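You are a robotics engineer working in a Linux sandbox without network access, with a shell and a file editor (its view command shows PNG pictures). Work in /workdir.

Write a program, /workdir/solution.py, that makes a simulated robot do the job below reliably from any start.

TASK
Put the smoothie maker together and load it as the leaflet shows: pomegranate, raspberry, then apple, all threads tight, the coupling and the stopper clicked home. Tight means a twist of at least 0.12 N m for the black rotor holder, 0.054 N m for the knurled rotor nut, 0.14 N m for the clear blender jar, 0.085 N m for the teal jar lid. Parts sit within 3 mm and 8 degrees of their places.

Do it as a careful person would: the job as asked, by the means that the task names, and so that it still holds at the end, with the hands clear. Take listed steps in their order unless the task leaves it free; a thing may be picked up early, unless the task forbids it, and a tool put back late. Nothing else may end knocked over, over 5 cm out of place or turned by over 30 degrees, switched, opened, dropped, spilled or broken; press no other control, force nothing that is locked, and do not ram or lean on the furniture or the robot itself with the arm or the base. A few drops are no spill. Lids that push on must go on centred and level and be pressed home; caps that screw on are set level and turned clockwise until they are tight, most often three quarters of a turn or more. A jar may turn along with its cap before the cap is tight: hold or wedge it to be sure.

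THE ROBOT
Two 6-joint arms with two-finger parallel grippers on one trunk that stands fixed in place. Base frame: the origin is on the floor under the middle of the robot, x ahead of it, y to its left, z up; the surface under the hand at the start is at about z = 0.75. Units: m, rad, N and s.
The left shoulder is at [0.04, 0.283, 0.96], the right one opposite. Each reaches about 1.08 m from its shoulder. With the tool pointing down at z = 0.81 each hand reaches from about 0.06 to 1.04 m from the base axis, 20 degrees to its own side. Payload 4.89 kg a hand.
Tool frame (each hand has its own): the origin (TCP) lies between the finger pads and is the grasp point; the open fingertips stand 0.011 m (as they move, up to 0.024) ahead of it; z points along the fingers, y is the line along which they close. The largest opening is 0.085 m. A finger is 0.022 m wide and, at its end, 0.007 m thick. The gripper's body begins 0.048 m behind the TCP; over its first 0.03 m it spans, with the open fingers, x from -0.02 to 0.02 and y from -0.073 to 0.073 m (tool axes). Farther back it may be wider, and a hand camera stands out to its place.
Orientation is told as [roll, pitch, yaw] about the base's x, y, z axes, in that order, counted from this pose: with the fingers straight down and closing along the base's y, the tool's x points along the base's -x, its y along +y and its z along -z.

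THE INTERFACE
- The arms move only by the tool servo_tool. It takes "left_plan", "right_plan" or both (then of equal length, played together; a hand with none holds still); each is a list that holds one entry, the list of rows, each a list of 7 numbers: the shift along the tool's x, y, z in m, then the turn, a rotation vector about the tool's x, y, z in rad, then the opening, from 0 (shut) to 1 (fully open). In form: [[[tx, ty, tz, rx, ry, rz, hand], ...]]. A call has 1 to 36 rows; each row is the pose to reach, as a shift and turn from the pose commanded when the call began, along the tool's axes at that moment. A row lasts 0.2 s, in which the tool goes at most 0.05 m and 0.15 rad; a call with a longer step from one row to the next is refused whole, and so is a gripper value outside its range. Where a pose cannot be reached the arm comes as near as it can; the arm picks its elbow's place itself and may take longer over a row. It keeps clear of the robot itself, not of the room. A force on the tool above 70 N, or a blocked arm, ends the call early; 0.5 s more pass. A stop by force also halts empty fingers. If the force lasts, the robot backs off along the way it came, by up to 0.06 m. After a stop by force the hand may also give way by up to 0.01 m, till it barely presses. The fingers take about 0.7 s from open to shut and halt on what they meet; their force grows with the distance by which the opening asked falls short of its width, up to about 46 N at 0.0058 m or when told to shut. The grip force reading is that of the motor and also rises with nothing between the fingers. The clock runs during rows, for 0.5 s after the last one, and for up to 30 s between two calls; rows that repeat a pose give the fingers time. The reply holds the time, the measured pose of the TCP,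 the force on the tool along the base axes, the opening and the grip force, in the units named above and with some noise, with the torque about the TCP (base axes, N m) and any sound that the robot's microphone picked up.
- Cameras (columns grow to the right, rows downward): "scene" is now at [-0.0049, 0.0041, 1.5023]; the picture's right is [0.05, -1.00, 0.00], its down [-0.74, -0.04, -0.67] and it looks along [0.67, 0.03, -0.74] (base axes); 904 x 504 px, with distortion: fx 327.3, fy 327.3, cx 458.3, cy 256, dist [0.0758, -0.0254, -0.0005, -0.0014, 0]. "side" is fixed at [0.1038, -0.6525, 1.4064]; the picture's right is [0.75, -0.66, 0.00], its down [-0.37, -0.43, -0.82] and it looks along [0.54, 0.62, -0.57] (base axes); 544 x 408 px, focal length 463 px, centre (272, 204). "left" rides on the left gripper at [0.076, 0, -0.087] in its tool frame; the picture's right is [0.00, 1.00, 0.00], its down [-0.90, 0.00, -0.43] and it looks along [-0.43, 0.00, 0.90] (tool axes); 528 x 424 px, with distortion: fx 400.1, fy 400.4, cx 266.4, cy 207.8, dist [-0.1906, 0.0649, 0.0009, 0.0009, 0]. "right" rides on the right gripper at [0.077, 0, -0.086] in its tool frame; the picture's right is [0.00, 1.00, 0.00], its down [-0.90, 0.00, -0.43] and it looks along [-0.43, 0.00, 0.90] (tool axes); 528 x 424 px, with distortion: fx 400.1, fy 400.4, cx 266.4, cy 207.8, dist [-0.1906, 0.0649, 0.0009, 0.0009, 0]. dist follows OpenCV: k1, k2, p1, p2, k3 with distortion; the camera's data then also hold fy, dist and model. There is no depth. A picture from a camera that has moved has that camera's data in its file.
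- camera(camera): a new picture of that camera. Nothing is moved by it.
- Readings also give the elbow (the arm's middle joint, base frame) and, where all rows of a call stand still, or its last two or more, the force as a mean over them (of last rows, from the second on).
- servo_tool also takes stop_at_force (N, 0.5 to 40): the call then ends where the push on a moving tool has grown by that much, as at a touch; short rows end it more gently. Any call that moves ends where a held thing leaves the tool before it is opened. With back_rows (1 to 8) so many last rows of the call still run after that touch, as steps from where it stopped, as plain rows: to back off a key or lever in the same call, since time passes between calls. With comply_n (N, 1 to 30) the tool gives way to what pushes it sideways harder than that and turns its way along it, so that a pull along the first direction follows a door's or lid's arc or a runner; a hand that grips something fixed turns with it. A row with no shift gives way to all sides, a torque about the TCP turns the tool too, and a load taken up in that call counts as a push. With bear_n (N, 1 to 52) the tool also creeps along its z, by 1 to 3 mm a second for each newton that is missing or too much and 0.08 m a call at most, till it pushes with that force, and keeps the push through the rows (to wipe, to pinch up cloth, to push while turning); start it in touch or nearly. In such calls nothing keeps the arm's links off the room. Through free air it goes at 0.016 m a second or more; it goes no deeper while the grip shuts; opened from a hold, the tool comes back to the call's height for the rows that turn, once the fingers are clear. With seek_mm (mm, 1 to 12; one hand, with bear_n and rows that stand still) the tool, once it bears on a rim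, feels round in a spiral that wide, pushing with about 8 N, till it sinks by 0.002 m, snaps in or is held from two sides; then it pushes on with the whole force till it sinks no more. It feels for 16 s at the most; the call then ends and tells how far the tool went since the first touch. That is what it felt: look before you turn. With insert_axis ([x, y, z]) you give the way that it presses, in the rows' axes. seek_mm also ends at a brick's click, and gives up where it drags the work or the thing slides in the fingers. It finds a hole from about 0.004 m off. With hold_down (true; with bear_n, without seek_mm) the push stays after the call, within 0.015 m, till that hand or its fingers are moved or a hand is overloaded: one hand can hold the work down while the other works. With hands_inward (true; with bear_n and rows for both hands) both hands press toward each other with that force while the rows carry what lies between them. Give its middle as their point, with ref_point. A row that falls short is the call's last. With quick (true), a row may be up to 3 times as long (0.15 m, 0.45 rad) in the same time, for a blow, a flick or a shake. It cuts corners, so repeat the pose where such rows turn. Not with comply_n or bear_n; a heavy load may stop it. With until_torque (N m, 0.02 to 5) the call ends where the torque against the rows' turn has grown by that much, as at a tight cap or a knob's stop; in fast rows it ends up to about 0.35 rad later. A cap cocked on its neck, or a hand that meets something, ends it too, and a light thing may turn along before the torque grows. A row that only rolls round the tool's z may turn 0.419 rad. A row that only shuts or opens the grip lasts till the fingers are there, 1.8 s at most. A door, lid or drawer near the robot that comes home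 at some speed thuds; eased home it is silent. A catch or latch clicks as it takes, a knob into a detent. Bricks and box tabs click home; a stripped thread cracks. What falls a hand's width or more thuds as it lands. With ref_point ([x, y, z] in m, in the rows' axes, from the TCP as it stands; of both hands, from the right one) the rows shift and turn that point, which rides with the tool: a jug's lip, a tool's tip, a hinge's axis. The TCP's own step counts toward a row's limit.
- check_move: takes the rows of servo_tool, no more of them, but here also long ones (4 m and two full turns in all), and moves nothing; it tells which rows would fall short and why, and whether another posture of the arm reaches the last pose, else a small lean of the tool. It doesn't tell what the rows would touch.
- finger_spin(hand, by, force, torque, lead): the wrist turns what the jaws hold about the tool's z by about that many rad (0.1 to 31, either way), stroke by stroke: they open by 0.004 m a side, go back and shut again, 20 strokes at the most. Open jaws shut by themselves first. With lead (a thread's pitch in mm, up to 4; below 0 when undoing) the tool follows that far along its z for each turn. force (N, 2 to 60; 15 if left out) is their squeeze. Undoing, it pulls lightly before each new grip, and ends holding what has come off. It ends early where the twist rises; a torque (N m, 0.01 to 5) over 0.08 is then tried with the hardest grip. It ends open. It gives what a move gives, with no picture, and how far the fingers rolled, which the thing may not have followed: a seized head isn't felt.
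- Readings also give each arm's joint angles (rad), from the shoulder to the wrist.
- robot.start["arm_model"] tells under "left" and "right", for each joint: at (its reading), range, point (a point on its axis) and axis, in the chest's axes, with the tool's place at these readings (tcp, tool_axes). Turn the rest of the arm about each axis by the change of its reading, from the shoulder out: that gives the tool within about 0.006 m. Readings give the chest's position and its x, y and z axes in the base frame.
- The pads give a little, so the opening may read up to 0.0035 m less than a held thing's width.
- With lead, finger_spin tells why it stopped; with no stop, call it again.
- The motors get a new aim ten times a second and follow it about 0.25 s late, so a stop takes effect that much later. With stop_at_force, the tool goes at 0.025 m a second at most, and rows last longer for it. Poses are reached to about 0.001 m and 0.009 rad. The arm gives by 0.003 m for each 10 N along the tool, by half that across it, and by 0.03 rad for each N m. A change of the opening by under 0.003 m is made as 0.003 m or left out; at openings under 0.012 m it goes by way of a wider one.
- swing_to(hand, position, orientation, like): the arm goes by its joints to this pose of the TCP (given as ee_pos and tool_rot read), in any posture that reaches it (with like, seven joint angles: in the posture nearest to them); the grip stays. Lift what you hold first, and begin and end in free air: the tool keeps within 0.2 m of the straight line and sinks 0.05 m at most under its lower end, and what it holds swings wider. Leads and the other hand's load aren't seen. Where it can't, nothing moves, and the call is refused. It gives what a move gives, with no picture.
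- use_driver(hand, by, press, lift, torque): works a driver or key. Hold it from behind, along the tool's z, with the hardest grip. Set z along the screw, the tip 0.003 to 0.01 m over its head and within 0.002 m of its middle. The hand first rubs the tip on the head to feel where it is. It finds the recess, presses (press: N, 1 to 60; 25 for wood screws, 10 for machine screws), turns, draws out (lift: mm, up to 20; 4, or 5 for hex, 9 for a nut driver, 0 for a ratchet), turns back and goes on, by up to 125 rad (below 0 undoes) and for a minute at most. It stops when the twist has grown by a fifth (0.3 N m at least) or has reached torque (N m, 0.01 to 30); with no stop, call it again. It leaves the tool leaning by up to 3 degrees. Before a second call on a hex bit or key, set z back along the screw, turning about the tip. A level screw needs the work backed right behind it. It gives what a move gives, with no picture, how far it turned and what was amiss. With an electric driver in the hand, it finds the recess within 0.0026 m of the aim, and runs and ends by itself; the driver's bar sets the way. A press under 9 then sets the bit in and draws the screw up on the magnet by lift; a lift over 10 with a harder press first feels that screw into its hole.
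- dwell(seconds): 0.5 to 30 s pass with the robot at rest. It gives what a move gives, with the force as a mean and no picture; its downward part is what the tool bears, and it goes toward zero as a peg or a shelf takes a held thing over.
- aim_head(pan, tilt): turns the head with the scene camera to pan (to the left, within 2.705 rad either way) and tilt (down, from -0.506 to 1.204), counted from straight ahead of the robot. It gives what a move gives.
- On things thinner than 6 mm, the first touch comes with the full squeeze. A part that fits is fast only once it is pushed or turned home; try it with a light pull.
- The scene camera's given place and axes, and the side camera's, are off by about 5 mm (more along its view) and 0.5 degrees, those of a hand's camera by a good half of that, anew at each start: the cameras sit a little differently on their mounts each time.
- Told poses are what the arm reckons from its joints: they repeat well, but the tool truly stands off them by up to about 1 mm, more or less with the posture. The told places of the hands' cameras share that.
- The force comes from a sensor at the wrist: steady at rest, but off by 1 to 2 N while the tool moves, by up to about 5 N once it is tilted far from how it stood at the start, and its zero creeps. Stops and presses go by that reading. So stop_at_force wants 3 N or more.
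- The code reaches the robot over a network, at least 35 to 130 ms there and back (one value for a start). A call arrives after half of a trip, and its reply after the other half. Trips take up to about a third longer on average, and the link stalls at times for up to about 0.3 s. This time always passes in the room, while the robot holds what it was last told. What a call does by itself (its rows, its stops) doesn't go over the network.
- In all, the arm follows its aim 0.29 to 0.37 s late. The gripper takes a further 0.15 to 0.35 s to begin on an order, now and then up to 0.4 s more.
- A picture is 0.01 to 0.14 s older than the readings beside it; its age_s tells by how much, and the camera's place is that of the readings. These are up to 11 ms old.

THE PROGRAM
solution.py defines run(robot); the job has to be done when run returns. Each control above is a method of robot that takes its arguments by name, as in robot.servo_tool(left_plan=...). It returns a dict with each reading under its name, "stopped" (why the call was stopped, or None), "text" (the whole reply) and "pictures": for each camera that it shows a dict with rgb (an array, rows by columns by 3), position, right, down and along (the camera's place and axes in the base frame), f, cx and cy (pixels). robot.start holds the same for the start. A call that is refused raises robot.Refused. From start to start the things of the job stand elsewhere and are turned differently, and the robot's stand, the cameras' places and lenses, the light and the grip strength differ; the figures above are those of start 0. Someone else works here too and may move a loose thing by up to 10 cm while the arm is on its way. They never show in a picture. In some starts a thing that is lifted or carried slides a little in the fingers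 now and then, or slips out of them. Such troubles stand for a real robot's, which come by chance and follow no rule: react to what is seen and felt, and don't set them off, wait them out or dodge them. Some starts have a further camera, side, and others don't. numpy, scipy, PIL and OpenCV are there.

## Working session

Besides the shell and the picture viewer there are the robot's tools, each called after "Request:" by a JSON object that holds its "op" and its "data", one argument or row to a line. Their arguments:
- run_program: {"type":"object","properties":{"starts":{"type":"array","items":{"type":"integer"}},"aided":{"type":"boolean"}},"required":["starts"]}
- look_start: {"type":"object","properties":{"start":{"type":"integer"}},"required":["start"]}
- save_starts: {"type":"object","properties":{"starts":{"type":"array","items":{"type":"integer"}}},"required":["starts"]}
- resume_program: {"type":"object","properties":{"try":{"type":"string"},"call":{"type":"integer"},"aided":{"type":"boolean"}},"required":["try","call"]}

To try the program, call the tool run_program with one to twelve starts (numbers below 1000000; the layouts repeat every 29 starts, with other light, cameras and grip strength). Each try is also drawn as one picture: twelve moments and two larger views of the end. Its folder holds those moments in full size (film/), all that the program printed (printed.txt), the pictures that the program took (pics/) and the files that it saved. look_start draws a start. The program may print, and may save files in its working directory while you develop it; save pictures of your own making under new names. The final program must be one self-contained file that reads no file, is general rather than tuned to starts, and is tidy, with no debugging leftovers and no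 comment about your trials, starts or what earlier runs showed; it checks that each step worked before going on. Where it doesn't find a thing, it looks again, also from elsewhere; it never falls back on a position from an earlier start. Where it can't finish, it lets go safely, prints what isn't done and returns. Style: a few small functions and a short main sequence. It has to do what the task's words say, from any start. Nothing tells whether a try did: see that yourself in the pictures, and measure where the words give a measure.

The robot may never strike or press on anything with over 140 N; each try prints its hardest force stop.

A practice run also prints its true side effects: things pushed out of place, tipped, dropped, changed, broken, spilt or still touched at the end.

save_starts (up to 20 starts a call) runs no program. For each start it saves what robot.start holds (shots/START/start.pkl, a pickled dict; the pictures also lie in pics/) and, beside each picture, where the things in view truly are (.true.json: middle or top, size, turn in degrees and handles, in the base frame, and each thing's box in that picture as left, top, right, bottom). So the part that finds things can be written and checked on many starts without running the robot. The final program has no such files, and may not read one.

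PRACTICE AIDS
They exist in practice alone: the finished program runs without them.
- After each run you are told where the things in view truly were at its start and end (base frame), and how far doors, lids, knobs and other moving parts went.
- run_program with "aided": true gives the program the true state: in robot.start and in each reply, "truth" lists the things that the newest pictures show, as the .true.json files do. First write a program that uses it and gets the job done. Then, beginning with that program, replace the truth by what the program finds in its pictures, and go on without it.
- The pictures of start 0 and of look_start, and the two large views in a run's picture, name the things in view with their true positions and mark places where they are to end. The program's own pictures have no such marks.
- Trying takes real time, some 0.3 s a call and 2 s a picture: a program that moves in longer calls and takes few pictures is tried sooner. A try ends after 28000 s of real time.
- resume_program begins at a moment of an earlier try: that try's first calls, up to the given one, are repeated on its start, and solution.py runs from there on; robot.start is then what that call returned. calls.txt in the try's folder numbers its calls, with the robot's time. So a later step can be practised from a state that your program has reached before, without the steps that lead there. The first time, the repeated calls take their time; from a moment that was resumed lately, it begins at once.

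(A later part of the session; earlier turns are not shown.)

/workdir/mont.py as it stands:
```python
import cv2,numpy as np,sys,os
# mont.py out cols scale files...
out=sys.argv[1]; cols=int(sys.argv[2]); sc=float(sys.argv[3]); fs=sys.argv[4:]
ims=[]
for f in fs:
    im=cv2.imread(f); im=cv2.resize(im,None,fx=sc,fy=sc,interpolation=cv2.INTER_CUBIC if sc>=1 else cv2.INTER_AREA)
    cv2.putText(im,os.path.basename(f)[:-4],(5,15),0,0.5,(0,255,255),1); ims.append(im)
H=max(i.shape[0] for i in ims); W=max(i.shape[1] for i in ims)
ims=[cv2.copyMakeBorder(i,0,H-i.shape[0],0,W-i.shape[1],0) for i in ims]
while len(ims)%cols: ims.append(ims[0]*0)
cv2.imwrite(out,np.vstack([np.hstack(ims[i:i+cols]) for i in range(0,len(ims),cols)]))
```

View /workdir/v/a.png

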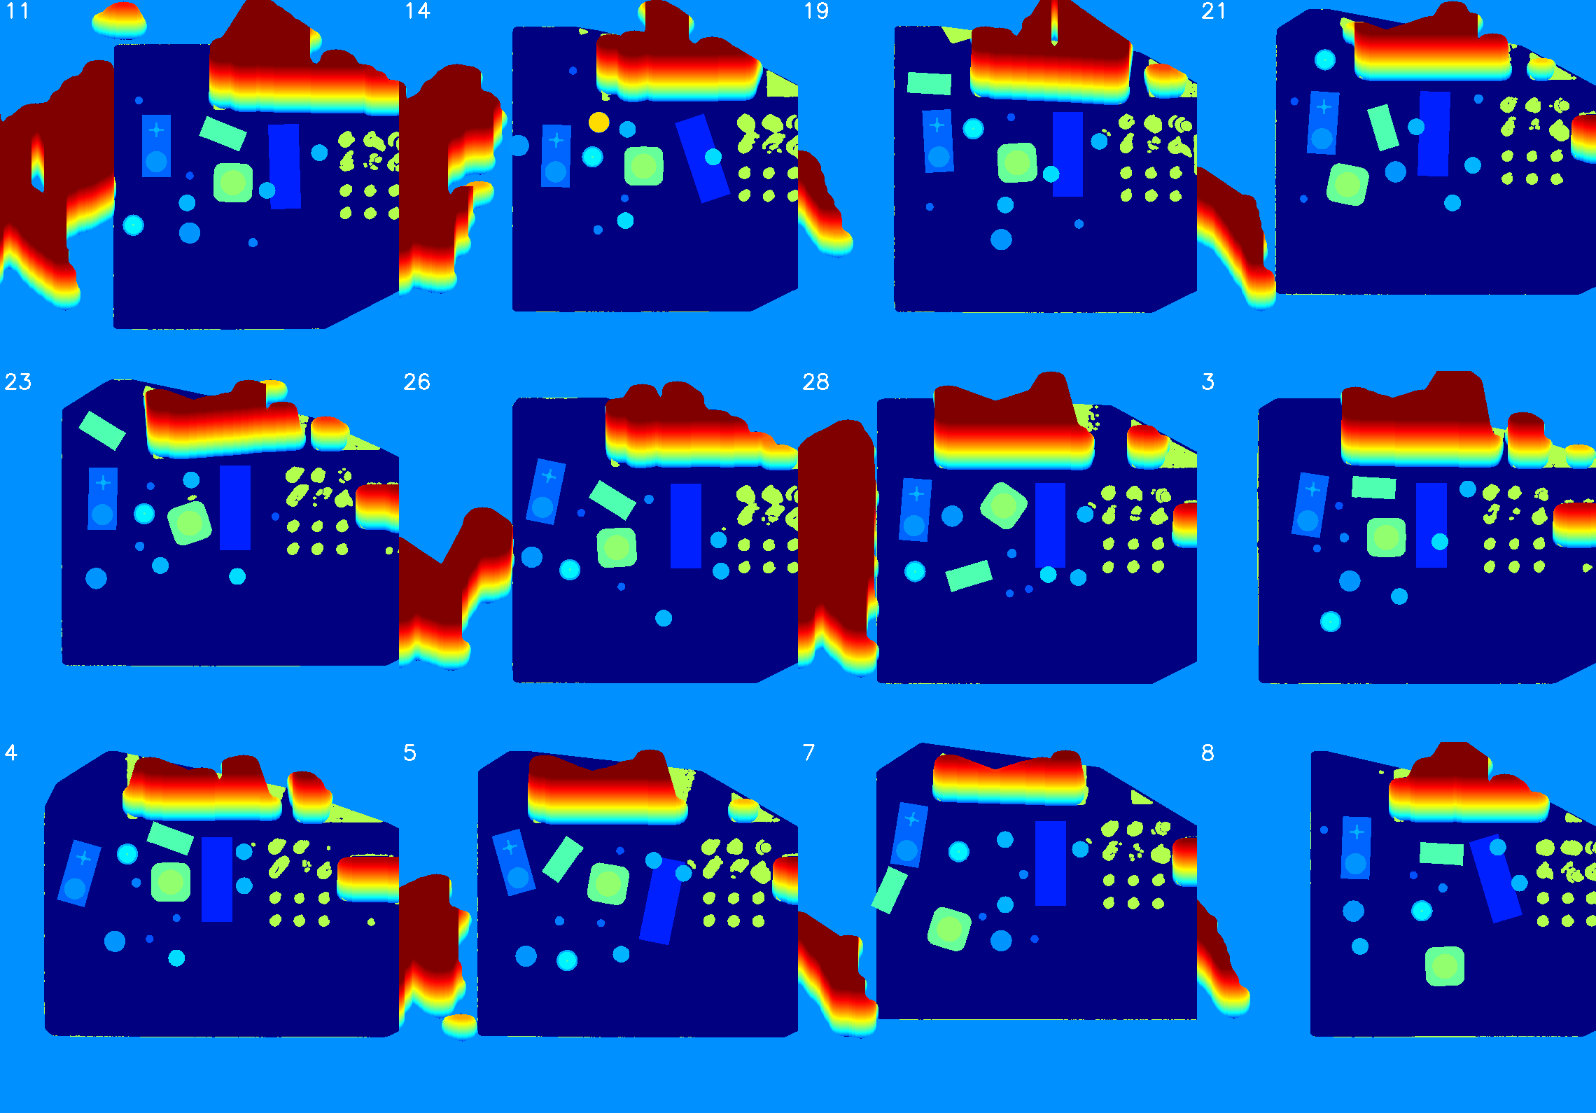

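```bash
cd /workdir; python3 mont.py v/a.png 4 0.7 runs/026_start7/pics/0{13,15,18,20}_left.png runs/026_start14/pics/0{13,15,18,20}_left.png 2>&1 | tail -1; ls runs/026_start7/pics/*left.png runs/026_start14/pics/*left.png | tr '\n' ' '
```

```text
runs/026_start14/pics/000_left.png runs/026_start14/pics/008_left.png runs/026_start14/pics/010_left.png runs/026_start14/pics/013_left.png runs/026_start14/pics/015_left.png runs/026_start14/pics/018_left.png runs/026_start14/pics/020_left.png runs/026_start7/pics/000_left.png runs/026_start7/pics/008_left.png runs/026_start7/pics/010_left.png runs/026_start7/pics/013_left.png runs/026_start7/pics/015_left.png runs/026_start7/pics/018_left.png runs/026_start7/pics/020_left.png 
```

View /workdir/v/a.png

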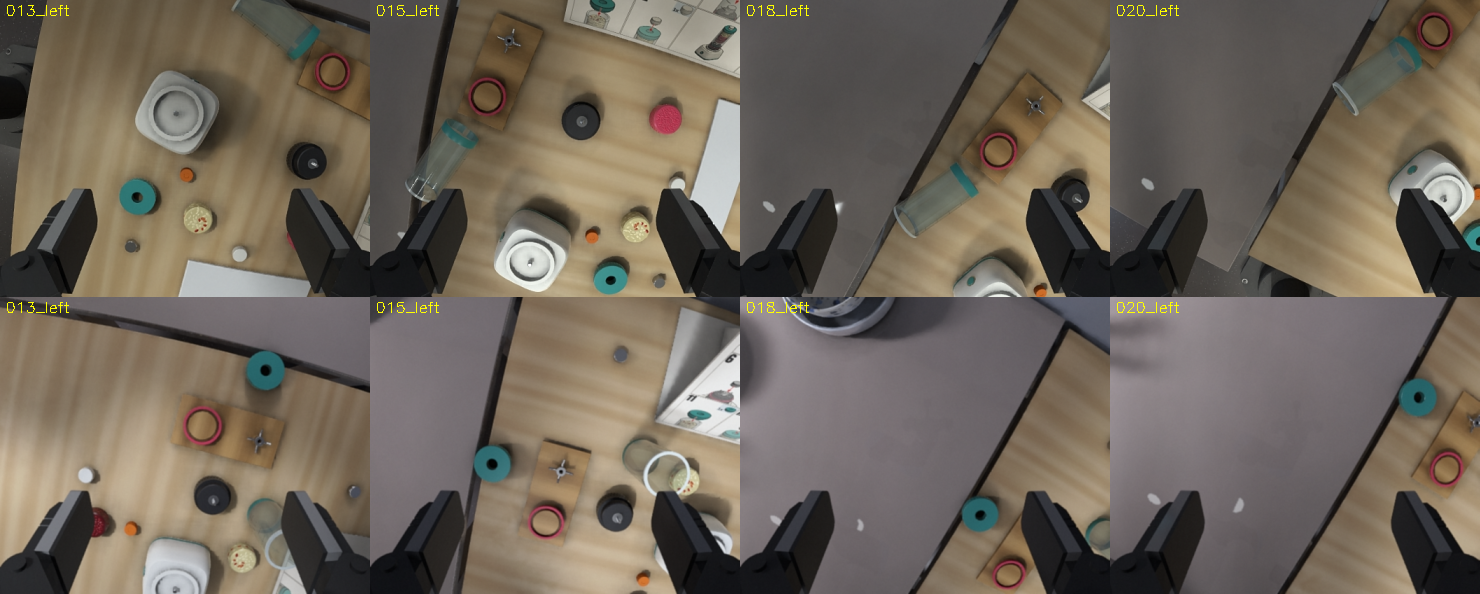

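```bash
cd /workdir; for r in 012 017; do sed -n '/^def run/,$p' runs/${r}_start0/solution.py; done; cat runs/012_start0/printed.txt | cut -c1-170 | head -20
```

```text
def run(robot):
    robot=Log(robot); b=B(robot); h='left'; R=down()
    b.note(robot.dwell(seconds=0.5)); b.g[h]=0.9; b.g['right']=1
    c=np.array([0.774,0.115])
    p,Rr=b.aim('right',[0.774,0.115,0.77],0.27,0.5,20)
    b.move('right',p+[0,0,0.1],Rr,g=1); b.move('right',p,Rr)
    b.go(h,[*c[:2],0.7663+tip(0.058)],R,g=0.066/0.085)
    b.snap('right','s0')
    b.grip(h,0); b.rest(h); b.snap('right','s1'); b.snap(h,'l1')
    for k in range(5):
        b.servo(h,[[0,0,-0.0015,0,0,0,b.g[h]]]*2); b.show(h); b.snap('right',f's{k+2}'); b.snap(h,f'l{k+2}'); b.tr('sealing','board')
def run(robot):
    robot=Log(robot); b=B(robot); h='left'; R=down()
    b.note(robot.dwell(seconds=0.5)); b.g[h]=0; b.g['right']=1
    bx=np.array([0.796,-0.0317]); b.cam(h)
    p,Rr=b.aim('right',[*bx,0.85],0.25,0.7,15)
    off=b.pose(h)[0][:2]-b.at('sealing')[:2]; print(off)
    b.move('right',p+[0,0,0.05],Rr,g=1); b.move('right',p,Rr)
    b.move(h,[0.6,0.1,0.93],R); b.move(h,[*(bx+off),0.92],R); b.go(h,[*(bx+off),0.89],R); brief(b,h,'over','sealing'); b.snap('right','s0')
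    b.move(h,[*(bx+off),0.86],R,step=0.002,stop_at_force=3); brief(b,h,'touch','sealing'); b.snap('right','s1')
    b.grip(h,0.014/0.085); brief(b,h,'open','sealing'); b.snap('right','s2')
    b.move(h,[*(bx+off),0.91],R); b.go(h,[*bx,0.90],R,g=0.0515/0.085)
    b.move(h,[*bx,0.85],R,step=0.002,stop_at_force=5); brief(b,h,'press','sealing'); b.snap('right','s3')
    b.move(h,[*bx,0.93],R)
    b.move(h,[0.83,0.15,0.88],R); b.cam(h); c=b.at('steel')[:2]; yaw=[t['yaw'] for k,t in b.truth.items() if 'steel' in k][0]
    Ry=down(np.radians(yaw+45))
    b.pick(h,c,0.767,0.026,Ry,wide=0.025); b.snap(h,'l0'); brief(b,h,'rotor','steel')
    b.servo(h,[[0,0,-0.004*k,0,0,0,0] for k in range(1,6)]); brief(b,h,'lift','steel')
    b.move(h,[*c,0.92],R); b.go(h,[*bx,0.905],R); brief(b,h,'over','steel'); b.snap(h,'l1'); b.snap('right','s4')
    b.move(h,[*bx,0.87],R,step=0.002,stop_at_force=3); brief(b,h,'touch','steel'); b.snap('right','s5')
    if b.pose(h)[0][2]>0.888:
        b.servo(h,[[0,0,0,0,0,0,0]]*3,bear_n=6,seek_mm=3); brief(b,h,'seek','steel'); b.extra()
    b.grip(h,0.05/0.085); b.move(h,[*bx,0.93],R); brief(b,h,'open','steel'); b.snap(h,'l2')
    b.move('right',p+[-0.05,-0.1,0.1],Rr)
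    c=b.at('knurled')[:2]; b.move(h,[*c,0.92],R); b.pick(h,c,0.753,0.02,R); brief(b,h,'nut','knurled')
    b.move(h,[*c,0.92],R); b.go(h,[*bx,0.905],R); brief(b,h,'over','knurled');b.move('right',p,Rr); b.snap('right','s6')
    b.move(h,[*bx,0.87],R,step=0.002,stop_at_force=3); brief(b,h,'touch','knurled'); b.snap('right','s7'); b.snap(h,'l3')
    b.servo(h,[[0,0,0,0,0,0,0]]*3,bear_n=6,seek_mm=3); brief(b,h,'seek','knurled'); b.extra()
rest t 117.8 [0.774  0.1149 0.7853] [-0.002  0.007  0.   ] F [0.6, 0.8, 0.3] T [-0.1, 0.09, 0.01] w 0.0588 gf 45.2 stop None
 t 119.2 [0.7743 0.1149 0.7864] [-0.002  0.007  0.   ] F [0.9, 0.7, -0.4] T [-0.11, 0.12, 0.0] w 0.0576 gf 36.8 stop None
   T pink sealing ring [0.774, 0.115, 0.77] -65.0 0 [0.767, 0.772]
   T small drying board [0.813, 0.134, 0.76] -65.0 0 [0.75, 0.77]
 t 121.6 [0.7749 0.115  0.794 ] [ 0.002  0.    -0.001] F [0.0, 1.0, 11.2] T [0.01, 0.03, -0.01] w 0.0271 gf 45.4 stop None
   T pink sealing ring [0.776, 0.115, 0.772] -68.0 1 [0.769, 0.775]
   T small drying board [0.814, 0.137, 0.76] -65.0 0 [0.75, 0.77]
 t 123.0 [0.7749 0.1151 0.794 ] [ 0.     0.    -0.001] F [0.5, 1.0, 9.2] T [0.02, -0.01, 0.0] w 0.0271 gf 44.8 stop None
   T pink sealing ring [0.776, 0.115, 0.772] -68.0 1 [0.77, 0.775]
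   T small drying board [0.814, 0.137, 0.76] -65.0 0 [0.75, 0.77]
 t 124.4 [0.7749 0.1151 0.7941] [ 0.     0.    -0.001] F [1.7, 0.6, 5.7] T [-0.01, -0.01, 0.0] w 0.0271 gf 44.5 stop None
   T pink sealing ring [0.776, 0.115, 0.772] -68.0 1 [0.77, 0.775]
   T small drying board [0.814, 0.137, 0.76] -65.0 0 [0.75, 0.77]
 t 125.7 [0.7749 0.1151 0.7941] [ 0.002  0.002 -0.001] F [2.3, 0.3, 3.6] T [0.02, -0.01, -0.02] w 0.0271 gf 44.3 stop None
   T pink sealing ring [0.776, 0.115, 0.772] -68.0 1 [0.77, 0.775]
   T small drying board [0.814, 0.137, 0.76] -65.0 0 [0.75, 0.77]
```

```bash
cd /workdir; ls; ls dev runs | head -80; cat dev/kin.py
```

```text
body.py
dev
lay.py
lib0.py
mont.py
pics
runs
shots
solution.py
start0
v
dev:
bench.py
colstat.py
data.py
kin.py
see.py
t1.py
t2.py
t3.py

runs:
003_start0
004_start0
005_start0
006_start0
007_start0
008_start0
009_start0
010_start0
011_start0
012_start0
013_start0
014_start0
015_start0
016_start0
017_start0
018_start0
019_start0
020_start0
021_start0
022_start0
023_start0
024_start0
025_start0
026_start11
026_start14
026_start19
026_start21
026_start23
026_start26
026_start28
026_start3
026_start4
026_start5
026_start7
026_start8
import itertools

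import cv2
import numpy as np
from scipy import ndimage, optimize
from scipy.spatial.transform import Rotation

UP = np.array([0.0, 0.0, 1.0])
TABLE = 0.75
DOWN = np.diag([-1.0, 1.0, -1.0])
EYE = np.array([0.076, 0.0, -0.087])
GAZE = np.array([-0.30, 0.0, 0.954])


def unit(v):
    return v / np.linalg.norm(v)


def turn(rotvec):
    return Rotation.from_rotvec(rotvec).as_matrix()


def swing(a, b):
    """The shortest rotation that takes direction a to direction b."""
    normal = np.cross(a, b)
    return turn(normal * np.arctan2(np.linalg.norm(normal), a @ b) / max(np.linalg.norm(normal), 1e-9))


def upright(yaw):
    return turn(UP * yaw) @ DOWN


class Arm:
    def __init__(self, robot, side):
        self.robot, self.side, self.reading = robot, side, robot.start
        self.sign = 1 if side == "left" else -1
        self.shoulder = np.array([0.06, 0.42 * self.sign, 0.96])
        self.opening = 0.085

    def read(self, name):
        return np.array(self.reading[f"{self.side}_{name}"])

    def pose(self):
        return self.read("ee_pos"), Rotation.from_euler("xyz", self.read("tool_rot")).as_matrix() @ DOWN

    def posture(self, p, R):
        """Shoulder pan, wrist pitch, wrist yaw, wrist roll, and the place of the forearm's end."""
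        wrist = p - 0.242 * R[:, 2] - self.shoulder
        pan = np.arctan2(wrist[1], wrist[0]) + np.arcsin(0.134 * self.sign / max(np.hypot(*wrist[:2]), 0.14))
        ahead = np.array([np.cos(pan), np.sin(pan), 0])
        across = np.cross(UP, ahead)
        pitch = np.arctan2(R[:, 2] @ ahead, -R[2, 2])
        link = np.cos(pitch) * ahead + np.sin(pitch) * UP
        roll = np.arctan2(R[:, 0] @ np.cross(R[:, 2], link), -R[:, 0] @ link)
        return np.array([pan, pitch, np.arcsin(R[:, 2] @ across), roll]), wrist - 0.1 * link + 0.134 * self.sign * across

    def reaches(self, p, R):
        angles, forearm = self.posture(p, R)
        return 0.25 < np.linalg.norm(forearm) < 0.808 and all(np.abs(angles[1:]) < [1.2, 1.0, 2.95])

    @staticmethod
    def attitude(angles):
        pan, pitch, yaw, roll = angles
        return Rotation.from_euler("ZYXZ"[:3], [pan, -pitch, yaw]).as_matrix() @ upright(roll)

    def between(self, start, goal, step=0.04):
        """Poses along a straight line, with the wrist turning the way that its joints allow."""
        a, b = self.posture(*start)[0], self.posture(*goal)[0]
        n = int(max(np.linalg.norm(goal[0] - start[0]) / step, np.abs(b - a).sum() / 0.13)) + 1
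        return [(start[0] + (goal[0] - start[0]) * k, self.attitude(a + (b - a) * k)) for k in np.arange(1, n + 1) / n]

    def rows(self, rows, **options):
        plan = [[float(x) for x in (*row, self.opening / 0.085)] for row in rows]
        self.reading = self.robot.servo_tool(**{f"{self.side}_plan": [plan]}, **options)
        return self.reading["stopped"]

    def follow(self, poses, **options):
        for i in range(0, len(poses), 30):
            p0, R0 = self.pose()
            rows = [(*R0.T @ (p - p0), *Rotation.from_matrix(R0.T @ R).as_rotvec()) for p, R in poses[i:i + 30]]
            if self.rows(rows, **options):
                return self.reading["stopped"]

    def line(self, p, R=None, step=0.04, **options):
        start = self.pose()
        return self.follow(self.between(start, (p, start[1] if R is None else R), step), **options)

    def grip(self, opening):
        self.opening = min(opening, 0.085)
        self.rows([np.zeros(6)])
        return self.read("gripper_width")


def gazes(eye, target):
    """Tool poses that put the hand's camera at eye with the target clear of the fingers."""
    for yaw in np.arange(0, 6.28, 0.26):
        R = swing(-UP, unit(target - eye)) @ upright(yaw) @ swing(GAZE, UP)
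        yield eye - R @ EYE, R
```

```bash
cd /workdir; cat dev/see.py; cat dev/bench.py
```

```text
from kin import *
#---
# Middle and half-width of each colour as (brightness, redness, yellowness), relative to the table's wood.
COLOURS = {
    "wood": ((-0.1, 0.0, 0.0), (1.0, 0.05, 0.13)),
    "timber": ((-0.2, 0.0, 0.08), (1.1, 0.06, 0.2)),
    "neutral": ((0.1, 0.0, -0.25), (0.9, 0.12, 0.12)),
    "white": ((0.4, 0.0, -0.24), (0.55, 0.12, 0.11)),
    "steel": ((-0.4, 0.0, -0.27), (0.6, 0.1, 0.12)),
    "black": ((-1.3, 0.0, -0.29), (0.85, 0.15, 0.17)),
    "glass": ((0.0, -0.1, -0.13), (0.8, 0.07, 0.14)),
    "orange": ((-0.4, 0.13, 0.65), (1.0, 0.3, 0.36)),
    "teal": ((-0.3, -0.8, -0.23), (1.2, 0.55, 0.25)),
    "pink": ((-0.4, 1.15, -0.52), (0.7, 0.65, 0.3)),
    "red": ((-1.1, 0.95, -0.33), (0.65, 0.6, 0.25)),
    "cream": ((0.1, -0.1, 0.03), (0.7, 0.06, 0.2)),
}


def drum(radius, low, high):
    angle = np.arange(32) * np.pi / 16
    return np.array([(radius * np.cos(a), radius * np.sin(a), z) for a in angle for z in (low, high)])


def block(x, y, low, high):
    return np.array(list(itertools.product((-x, x), (-y, y), (low, high))))


def housing():
    corners = drum(0.026, 0.0, 0.064)
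    return corners + np.sign(corners.round(6)) * [1, 1, 0] * (0.029 - 0.09 * corners[:, 2:])


class Part:
    """A thing on the table: convex pieces of known colour, and where its middle is and how it lies."""

    def __init__(self, name, pieces, top=None, turns=1, floors=(0.0,), apart=False):
        corners = np.vstack([points for _, points in pieces])
        self.name, self.turns, self.floors, self.apart = name, turns, floors, apart
        self.radius, self.height = corners[:, 1].max(), corners[:, 2].max()
        self.pieces, self.top = ([(colour, points - UP * self.height / 2) for colour, points in p] for p in (pieces, top or pieces))
        self.middle, self.axes = None, np.eye(3)

    def solids(self):
        return [points @ self.axes.T + self.middle for colour, points in self.pieces if colour]

    def rests(self, lying):
        """The attitudes and the heights of the middle in which it can come to rest."""
        if lying:
            return [turn(UP * k * np.pi / 12) @ turn([0, np.pi / 2, 0]) for k in range(24)], [TABLE + self.radius]
        return [turn(UP * k * np.pi / 12) for k in range(self.turns)], [TABLE + floor + self.height / 2 for floor in self.floors]


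def kit():
    puck, plate = drum(0.023, 0, 0.026), (0.0, 0.007)
    return {part.name: part for part in [
        Part("base", [("neutral", housing()), ("neutral", drum(0.035, 0.06, 0.076))], turns=6),
        Part("coupling", [("orange", drum(0.0102, 0, 0.014))]),
        Part("holder", [("black", drum(0.0294, 0, 0.025)), ("black", drum(0.024, 0, 0.038)), ("black", drum(0.002, 0, 0.055))]),
        Part("ring", [("pink", drum(0.0294, 0, 0.005)), (None, drum(0.0228, 0.003, 0.003))], floors=(0.016, 0.0)),
        Part("rotor", [("steel", drum(0.0065, 0, 0.01)), ("steel", block(0.02, 0.002, 0.003, 0.007)),
                       ("steel", block(0.002, 0.02, 0.003, 0.007))], turns=6, floors=(0.016, 0.0), apart=True),
        Part("nut", [("steel", drum(0.0104, 0, 0.012))], apart=True),
        Part("jar", [("teal", drum(0.0294, 0, 0.014)), ("glass", drum(0.0285, 0.014, 0.122))],
             top=[("white", drum(0.0294, 0.118, 0.122)), (None, drum(0.0255, 0.121, 0.121))]),
        Part("pomegranate", [("red", puck)], floors=plate),
        Part("raspberry", [("pink", puck)], floors=plate),
        Part("apple", [("cream", puck)], floors=plate),
        Part("lid", [("teal", drum(0.0255, 0, 0.007)), ("teal", drum(0.0295, 0.007, 0.021))]),
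        Part("stopper", [("white", drum(0.0095, 0, 0.007)), ("white", drum(0.0125, 0.007, 0.018))], apart=True),
        Part("plate", [("white", block(0.12, 0.0425, 0, 0.007))], turns=12),
        Part("board", [("timber", block(0.088, 0.04, 0, 0.014))]),
    ]}


class Eye:
    """What is learnt about a hand's camera: how it sits on its mount, and how the table looks in it."""

    def __init__(self):
        self.mount, self.wood = np.zeros(6), np.zeros(3)

    def balance(self, views):
        tones = np.vstack([view.tones[::4, ::4].reshape(-1, 3) for view in views])
        self.wood = np.median(tones[(np.abs(tones - [5.0, 0.0, 0.32]) < [1.0, 0.15, 0.2]).all(1)], axis=0)


class View:
    def __init__(self, picture, eye):
        self.eye, self.lens = eye, picture
        self.position = np.array(picture["position"])
        self.axes = np.array([picture["right"], picture["down"], picture["along"]])
        r, g, b = cv2.split(np.log(cv2.GaussianBlur(picture["rgb"].astype(np.float32), (0, 0), 0.8) + 8))
        self.tones = np.dstack([(r + g + b) / 3, r - g - 0.6 * (g - b), g - b])

    def project(self, points):
        q = (points - self.position) @ self.axes.T @ turn(self.eye.mount[3:]) - self.eye.mount[:3]
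        xy = np.clip(q[..., :2] / np.maximum(q[..., 2:], 1e-3), -1.2, 1.2)
        k1, k2, p1, p2 = self.lens["dist"][:4]
        r2 = (xy ** 2).sum(-1, keepdims=True)
        xy = xy * (1 + k1 * r2 + k2 * r2 ** 2 + 2 * xy @ [[p2], [p1]]) + r2 * [p2, p1]
        return xy * [self.lens["f"], self.lens["fy"]] + [self.lens["cx"], self.lens["cy"]]

    def shows(self, pixels, margin=0):
        """Whether these pixels lie in the picture and clear of the open fingers."""
        rows, columns = self.tones.shape[:2]
        aside = np.abs(pixels[..., 0] - columns / 2) + margin
        low = pixels[..., 1] + margin
        return (aside < columns / 2) & (pixels[..., 1] > margin) & (low < np.where(aside < 125, rows, 270))

    def likeness(self, colour, window=np.s_[:]):
        middle, width = np.float32(COLOURS[colour])
        off = (((self.tones[window] - np.float32(self.eye.wood) - middle) / width) ** 2).sum(-1)
        return 1 / (1 + off ** 3)

    def stencils(self, pieces, centre):
        """The outline of the pieces per colour, about their centre: positive inside, negative just outside."""
        pieces = [(colour, self.project(points + centre) - self.project(centre)) for colour, points in pieces]
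        band = int(1.6 / np.linalg.norm(centre - self.position)) + 2
        half = int(min(max(np.abs(outline).max() for _, outline in pieces), 250)) + band + 2
        masks = {colour: np.zeros((2 * half + 1,) * 2, np.uint8) for colour, _ in pieces if colour}
        for colour, outline in pieces:
            fill(masks[colour or pieces[0][0]], outline + half, 255 if colour else 0)
        for colour, mask in masks.items():
            inside = np.float32(mask) / 255
            around = grow(inside, band) - inside
            yield colour, cv2.GaussianBlur(inside / max(inside.sum(), 1) - around / max(around.sum(), 1), (0, 0), 1.2)

    def agreement(self, part, spots, axes, typical):
        """How well the picture shows the part with its middle at each spot, and whether it could show it."""
        pieces = [(colour, points @ axes.T) for colour, points in (part.top if axes[2, 2] > 0.7 else part.pieces)]
        rise = UP * pieces[0][1][:, 2].mean()
        pixels = self.project(spots + rise)
        seen = self.shows(pixels, min(250 * part.radius / np.linalg.norm(typical - self.position), 30))
        if not seen.any():
            return np.zeros(seen.shape), seen
        stencils = list(self.stencils([(colour, points - rise) for colour, points in pieces], typical + rise))
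        half = len(stencils[0][1]) // 2 + 2
        left, top, right, bottom = np.int32([*np.maximum(pixels[seen].min(0) - half, 0), *pixels[seen].max(0) + half])
        window = np.s_[top:bottom, left:right]
        score = np.mean([cv2.filter2D(self.likeness(colour, window), -1, stencil) for colour, stencil in stencils], 0)
        if part.apart and typical[2] < TABLE + 0.025:
            score = np.sqrt(score.clip(0) * cv2.filter2D(self.likeness("timber", window), -1, -stencils[0][1]).clip(0))
        return sample(score, pixels - [left, top]) * seen, seen


def fill(image, points, value):
    smooth = cv2.LINE_AA if image.dtype == np.uint8 else cv2.LINE_8
    return cv2.fillConvexPoly(image, cv2.convexHull(np.int32(np.round(points * 16))), value, smooth, 4)


def grow(image, radius, how=cv2.MORPH_DILATE):
    return cv2.morphologyEx(image, how, cv2.getStructuringElement(cv2.MORPH_ELLIPSE, (2 * radius + 1,) * 2))


def sample(image, pixels):
    return ndimage.map_coordinates(image, [pixels[..., 1], pixels[..., 0]], order=1)


def lattice(middle, reach, step):
    x, y = (np.arange(-r, r + step / 2, step) for r in np.broadcast_to(reach, 2))
    return middle + np.stack(np.meshgrid(x, y, 0.0, indexing="ij"), -1)[:, :, 0]


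def evidence(part, views, spots, axes, typical=None):
    """The mean agreement of the views that could show the part; what few of many views cover counts less."""
    scores, seen = zip(*(view.agreement(part, spots, axes, np.append(view.position[:2], spots[0, 0, 2]) if typical is None else typical)
                         for view in views))
    return np.sum(scores, 0) / (np.sum(seen, 0) + (0.4 if len(views) > 4 else 1e-6))


def fit(part, views, guess, attitudes, heights, reach=0.012):
    """The best score, middle and axes of the part near a guess."""
    best = (-1.0, guess, attitudes[0])
    for axes, z in itertools.product(attitudes, heights):
        spots = lattice(np.append(guess[:2], z), reach, reach / 40)
        score = evidence(part, views, spots, axes, np.append(guess[:2], z))
        best = max(best, (score.max(), spots.reshape(-1, 3)[score.argmax()], axes), key=lambda found: found[0])
    return best


def refine(part, views, guess, axes, heights):
    """As fit, and with the turn about the vertical found to a degree or two where that matters."""
    score, guess, axes = fit(part, views, guess, [axes], heights)
    for step in (0.09, 0.03) if part.turns > 1 or axes[2, 2] < 0.7 else ():
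        score, guess, axes = fit(part, views, guess, [turn(UP * k * step) @ axes for k in (-1, 0, 1)], [guess[2]], 0.008)
    return score, guess, axes


def search(part, views, lying, taken=()):
    """The best score, middle and axes of the part anywhere on the table, away from the things taken."""
    attitudes, heights = part.rests(lying)
    spots = lattice(np.array([0.75, 0.0, heights[0]]), (0.45, 0.55), 0.004)
    score = np.max([evidence(part, views, spots, axes) for axes in attitudes[::2]], 0)
    for other in taken:
        score[np.linalg.norm((spots - other.middle)[..., :2], axis=-1) < other.radius + 0.008] = 0
    peaks = np.flatnonzero(score == ndimage.maximum_filter(score, 13))
    guesses = spots.reshape(-1, 3)[peaks[np.argsort(-score.flat[peaks])[:3]]]
    _, middle, axes = max((fit(part, views, guess, attitudes, heights[:1]) for guess in guesses), key=lambda found: found[0])
    return refine(part, views, middle, axes, heights)


def calibrate(eyes, sightings):
    """Finds how the cameras sit on their mounts from (part, views) pairs: all views must put a part in one place."""
    marks = []
    for k, (part, views) in enumerate(sightings):
        for view in views:
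            score, middle, _ = fit(part, [view], part.middle, [part.axes], [part.middle[2]], 0.016)
            marks += [(k, view, view.project(middle))] * int(score > 0.35)
    places = np.array([part.middle for part, _ in sightings])
    loose = np.array([[0.05, 0.05, 0.004 if len(part.floors) > 1 else 0.0003] for part, _ in sightings])
    spread = np.concatenate([np.tile(np.repeat([0.003, 0.006], 3), len(eyes)), loose.ravel()])

    def misses(x):
        values = x * spread
        for eye, mount in zip(eyes, values[:6 * len(eyes)].reshape(-1, 6)):
            eye.mount = mount
        shifted = places + values[6 * len(eyes):].reshape(-1, 3)
        return np.concatenate([x] + [(view.project(shifted[k]) - pixel) / 0.7 for k, view, pixel in marks])

    misses(optimize.least_squares(misses, np.zeros(len(spread)), loss="soft_l1").x)
from see import *
#---
class Bench:
    """A map of the table: where it is bare, and how high the things stand that are no part of the job."""

    CELL = 0.002
    SPOTS = lattice(np.array([0.7, 0.0, TABLE]), (0.6, 0.8), CELL)

    def __init__(self, views, things):
        bare, odd, white = np.zeros((3, *self.SPOTS.shape[:2]), bool)
        for view in views:
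            pixels = view.project(self.SPOTS)
            known = np.zeros(view.tones.shape[:2], np.float32)
            for solid in (solid for thing in things for solid in thing.solids()):
                fill(known, view.project(solid), 1)
            seen = view.shows(pixels, 2)
            unknown = seen & (sample(grow(known, 5), pixels) < 0.5)
            bare |= seen & (sample(view.likeness("wood"), pixels) > 0.5)
            white |= unknown & (sample(view.likeness("white"), pixels) > 0.5)
            odd |= unknown
        wood = np.argwhere(grow(np.uint8(bare), 5, cv2.MORPH_OPEN))[:, ::-1]
        self.top = fill(np.zeros(bare.shape, np.float32), wood, 1) > 0
        clutter = grow(np.uint8(odd & ~bare), 2, cv2.MORPH_OPEN) > 0
        self.heights = np.float32(np.where(self.top & clutter, 0.085, 0.02 * ~self.top))
        # Wide white things are the leaflets, which lean back from their front edges.
        sheets = grow(grow(np.uint8(clutter & white), 8, cv2.MORPH_CLOSE), 14, cv2.MORPH_OPEN) > 0
        rows = np.arange(len(sheets))[:, None]
        depth = (rows - np.maximum.accumulate(rows * ~sheets)) * self.CELL
        slope = np.float32(np.minimum(0.01 + 2.0 * depth, 0.28) * sheets)
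        self.heights = np.maximum(self.heights * ~grow(np.uint8(sheets), 3).astype(bool), cv2.dilate(slope, np.ones((5, 15))))

    @classmethod
    def cells(cls, points):
        return (points[..., 1::-1] - cls.SPOTS[0, 0, 1::-1]) / cls.CELL

    def with_things(self, things):
        heights = self.heights.copy()
        for solid in (solid for thing in things for solid in thing.solids()):
            heights = np.maximum(heights, fill(np.zeros_like(heights), self.cells(solid), solid[:, 2].max() - TABLE))
        return heights
```

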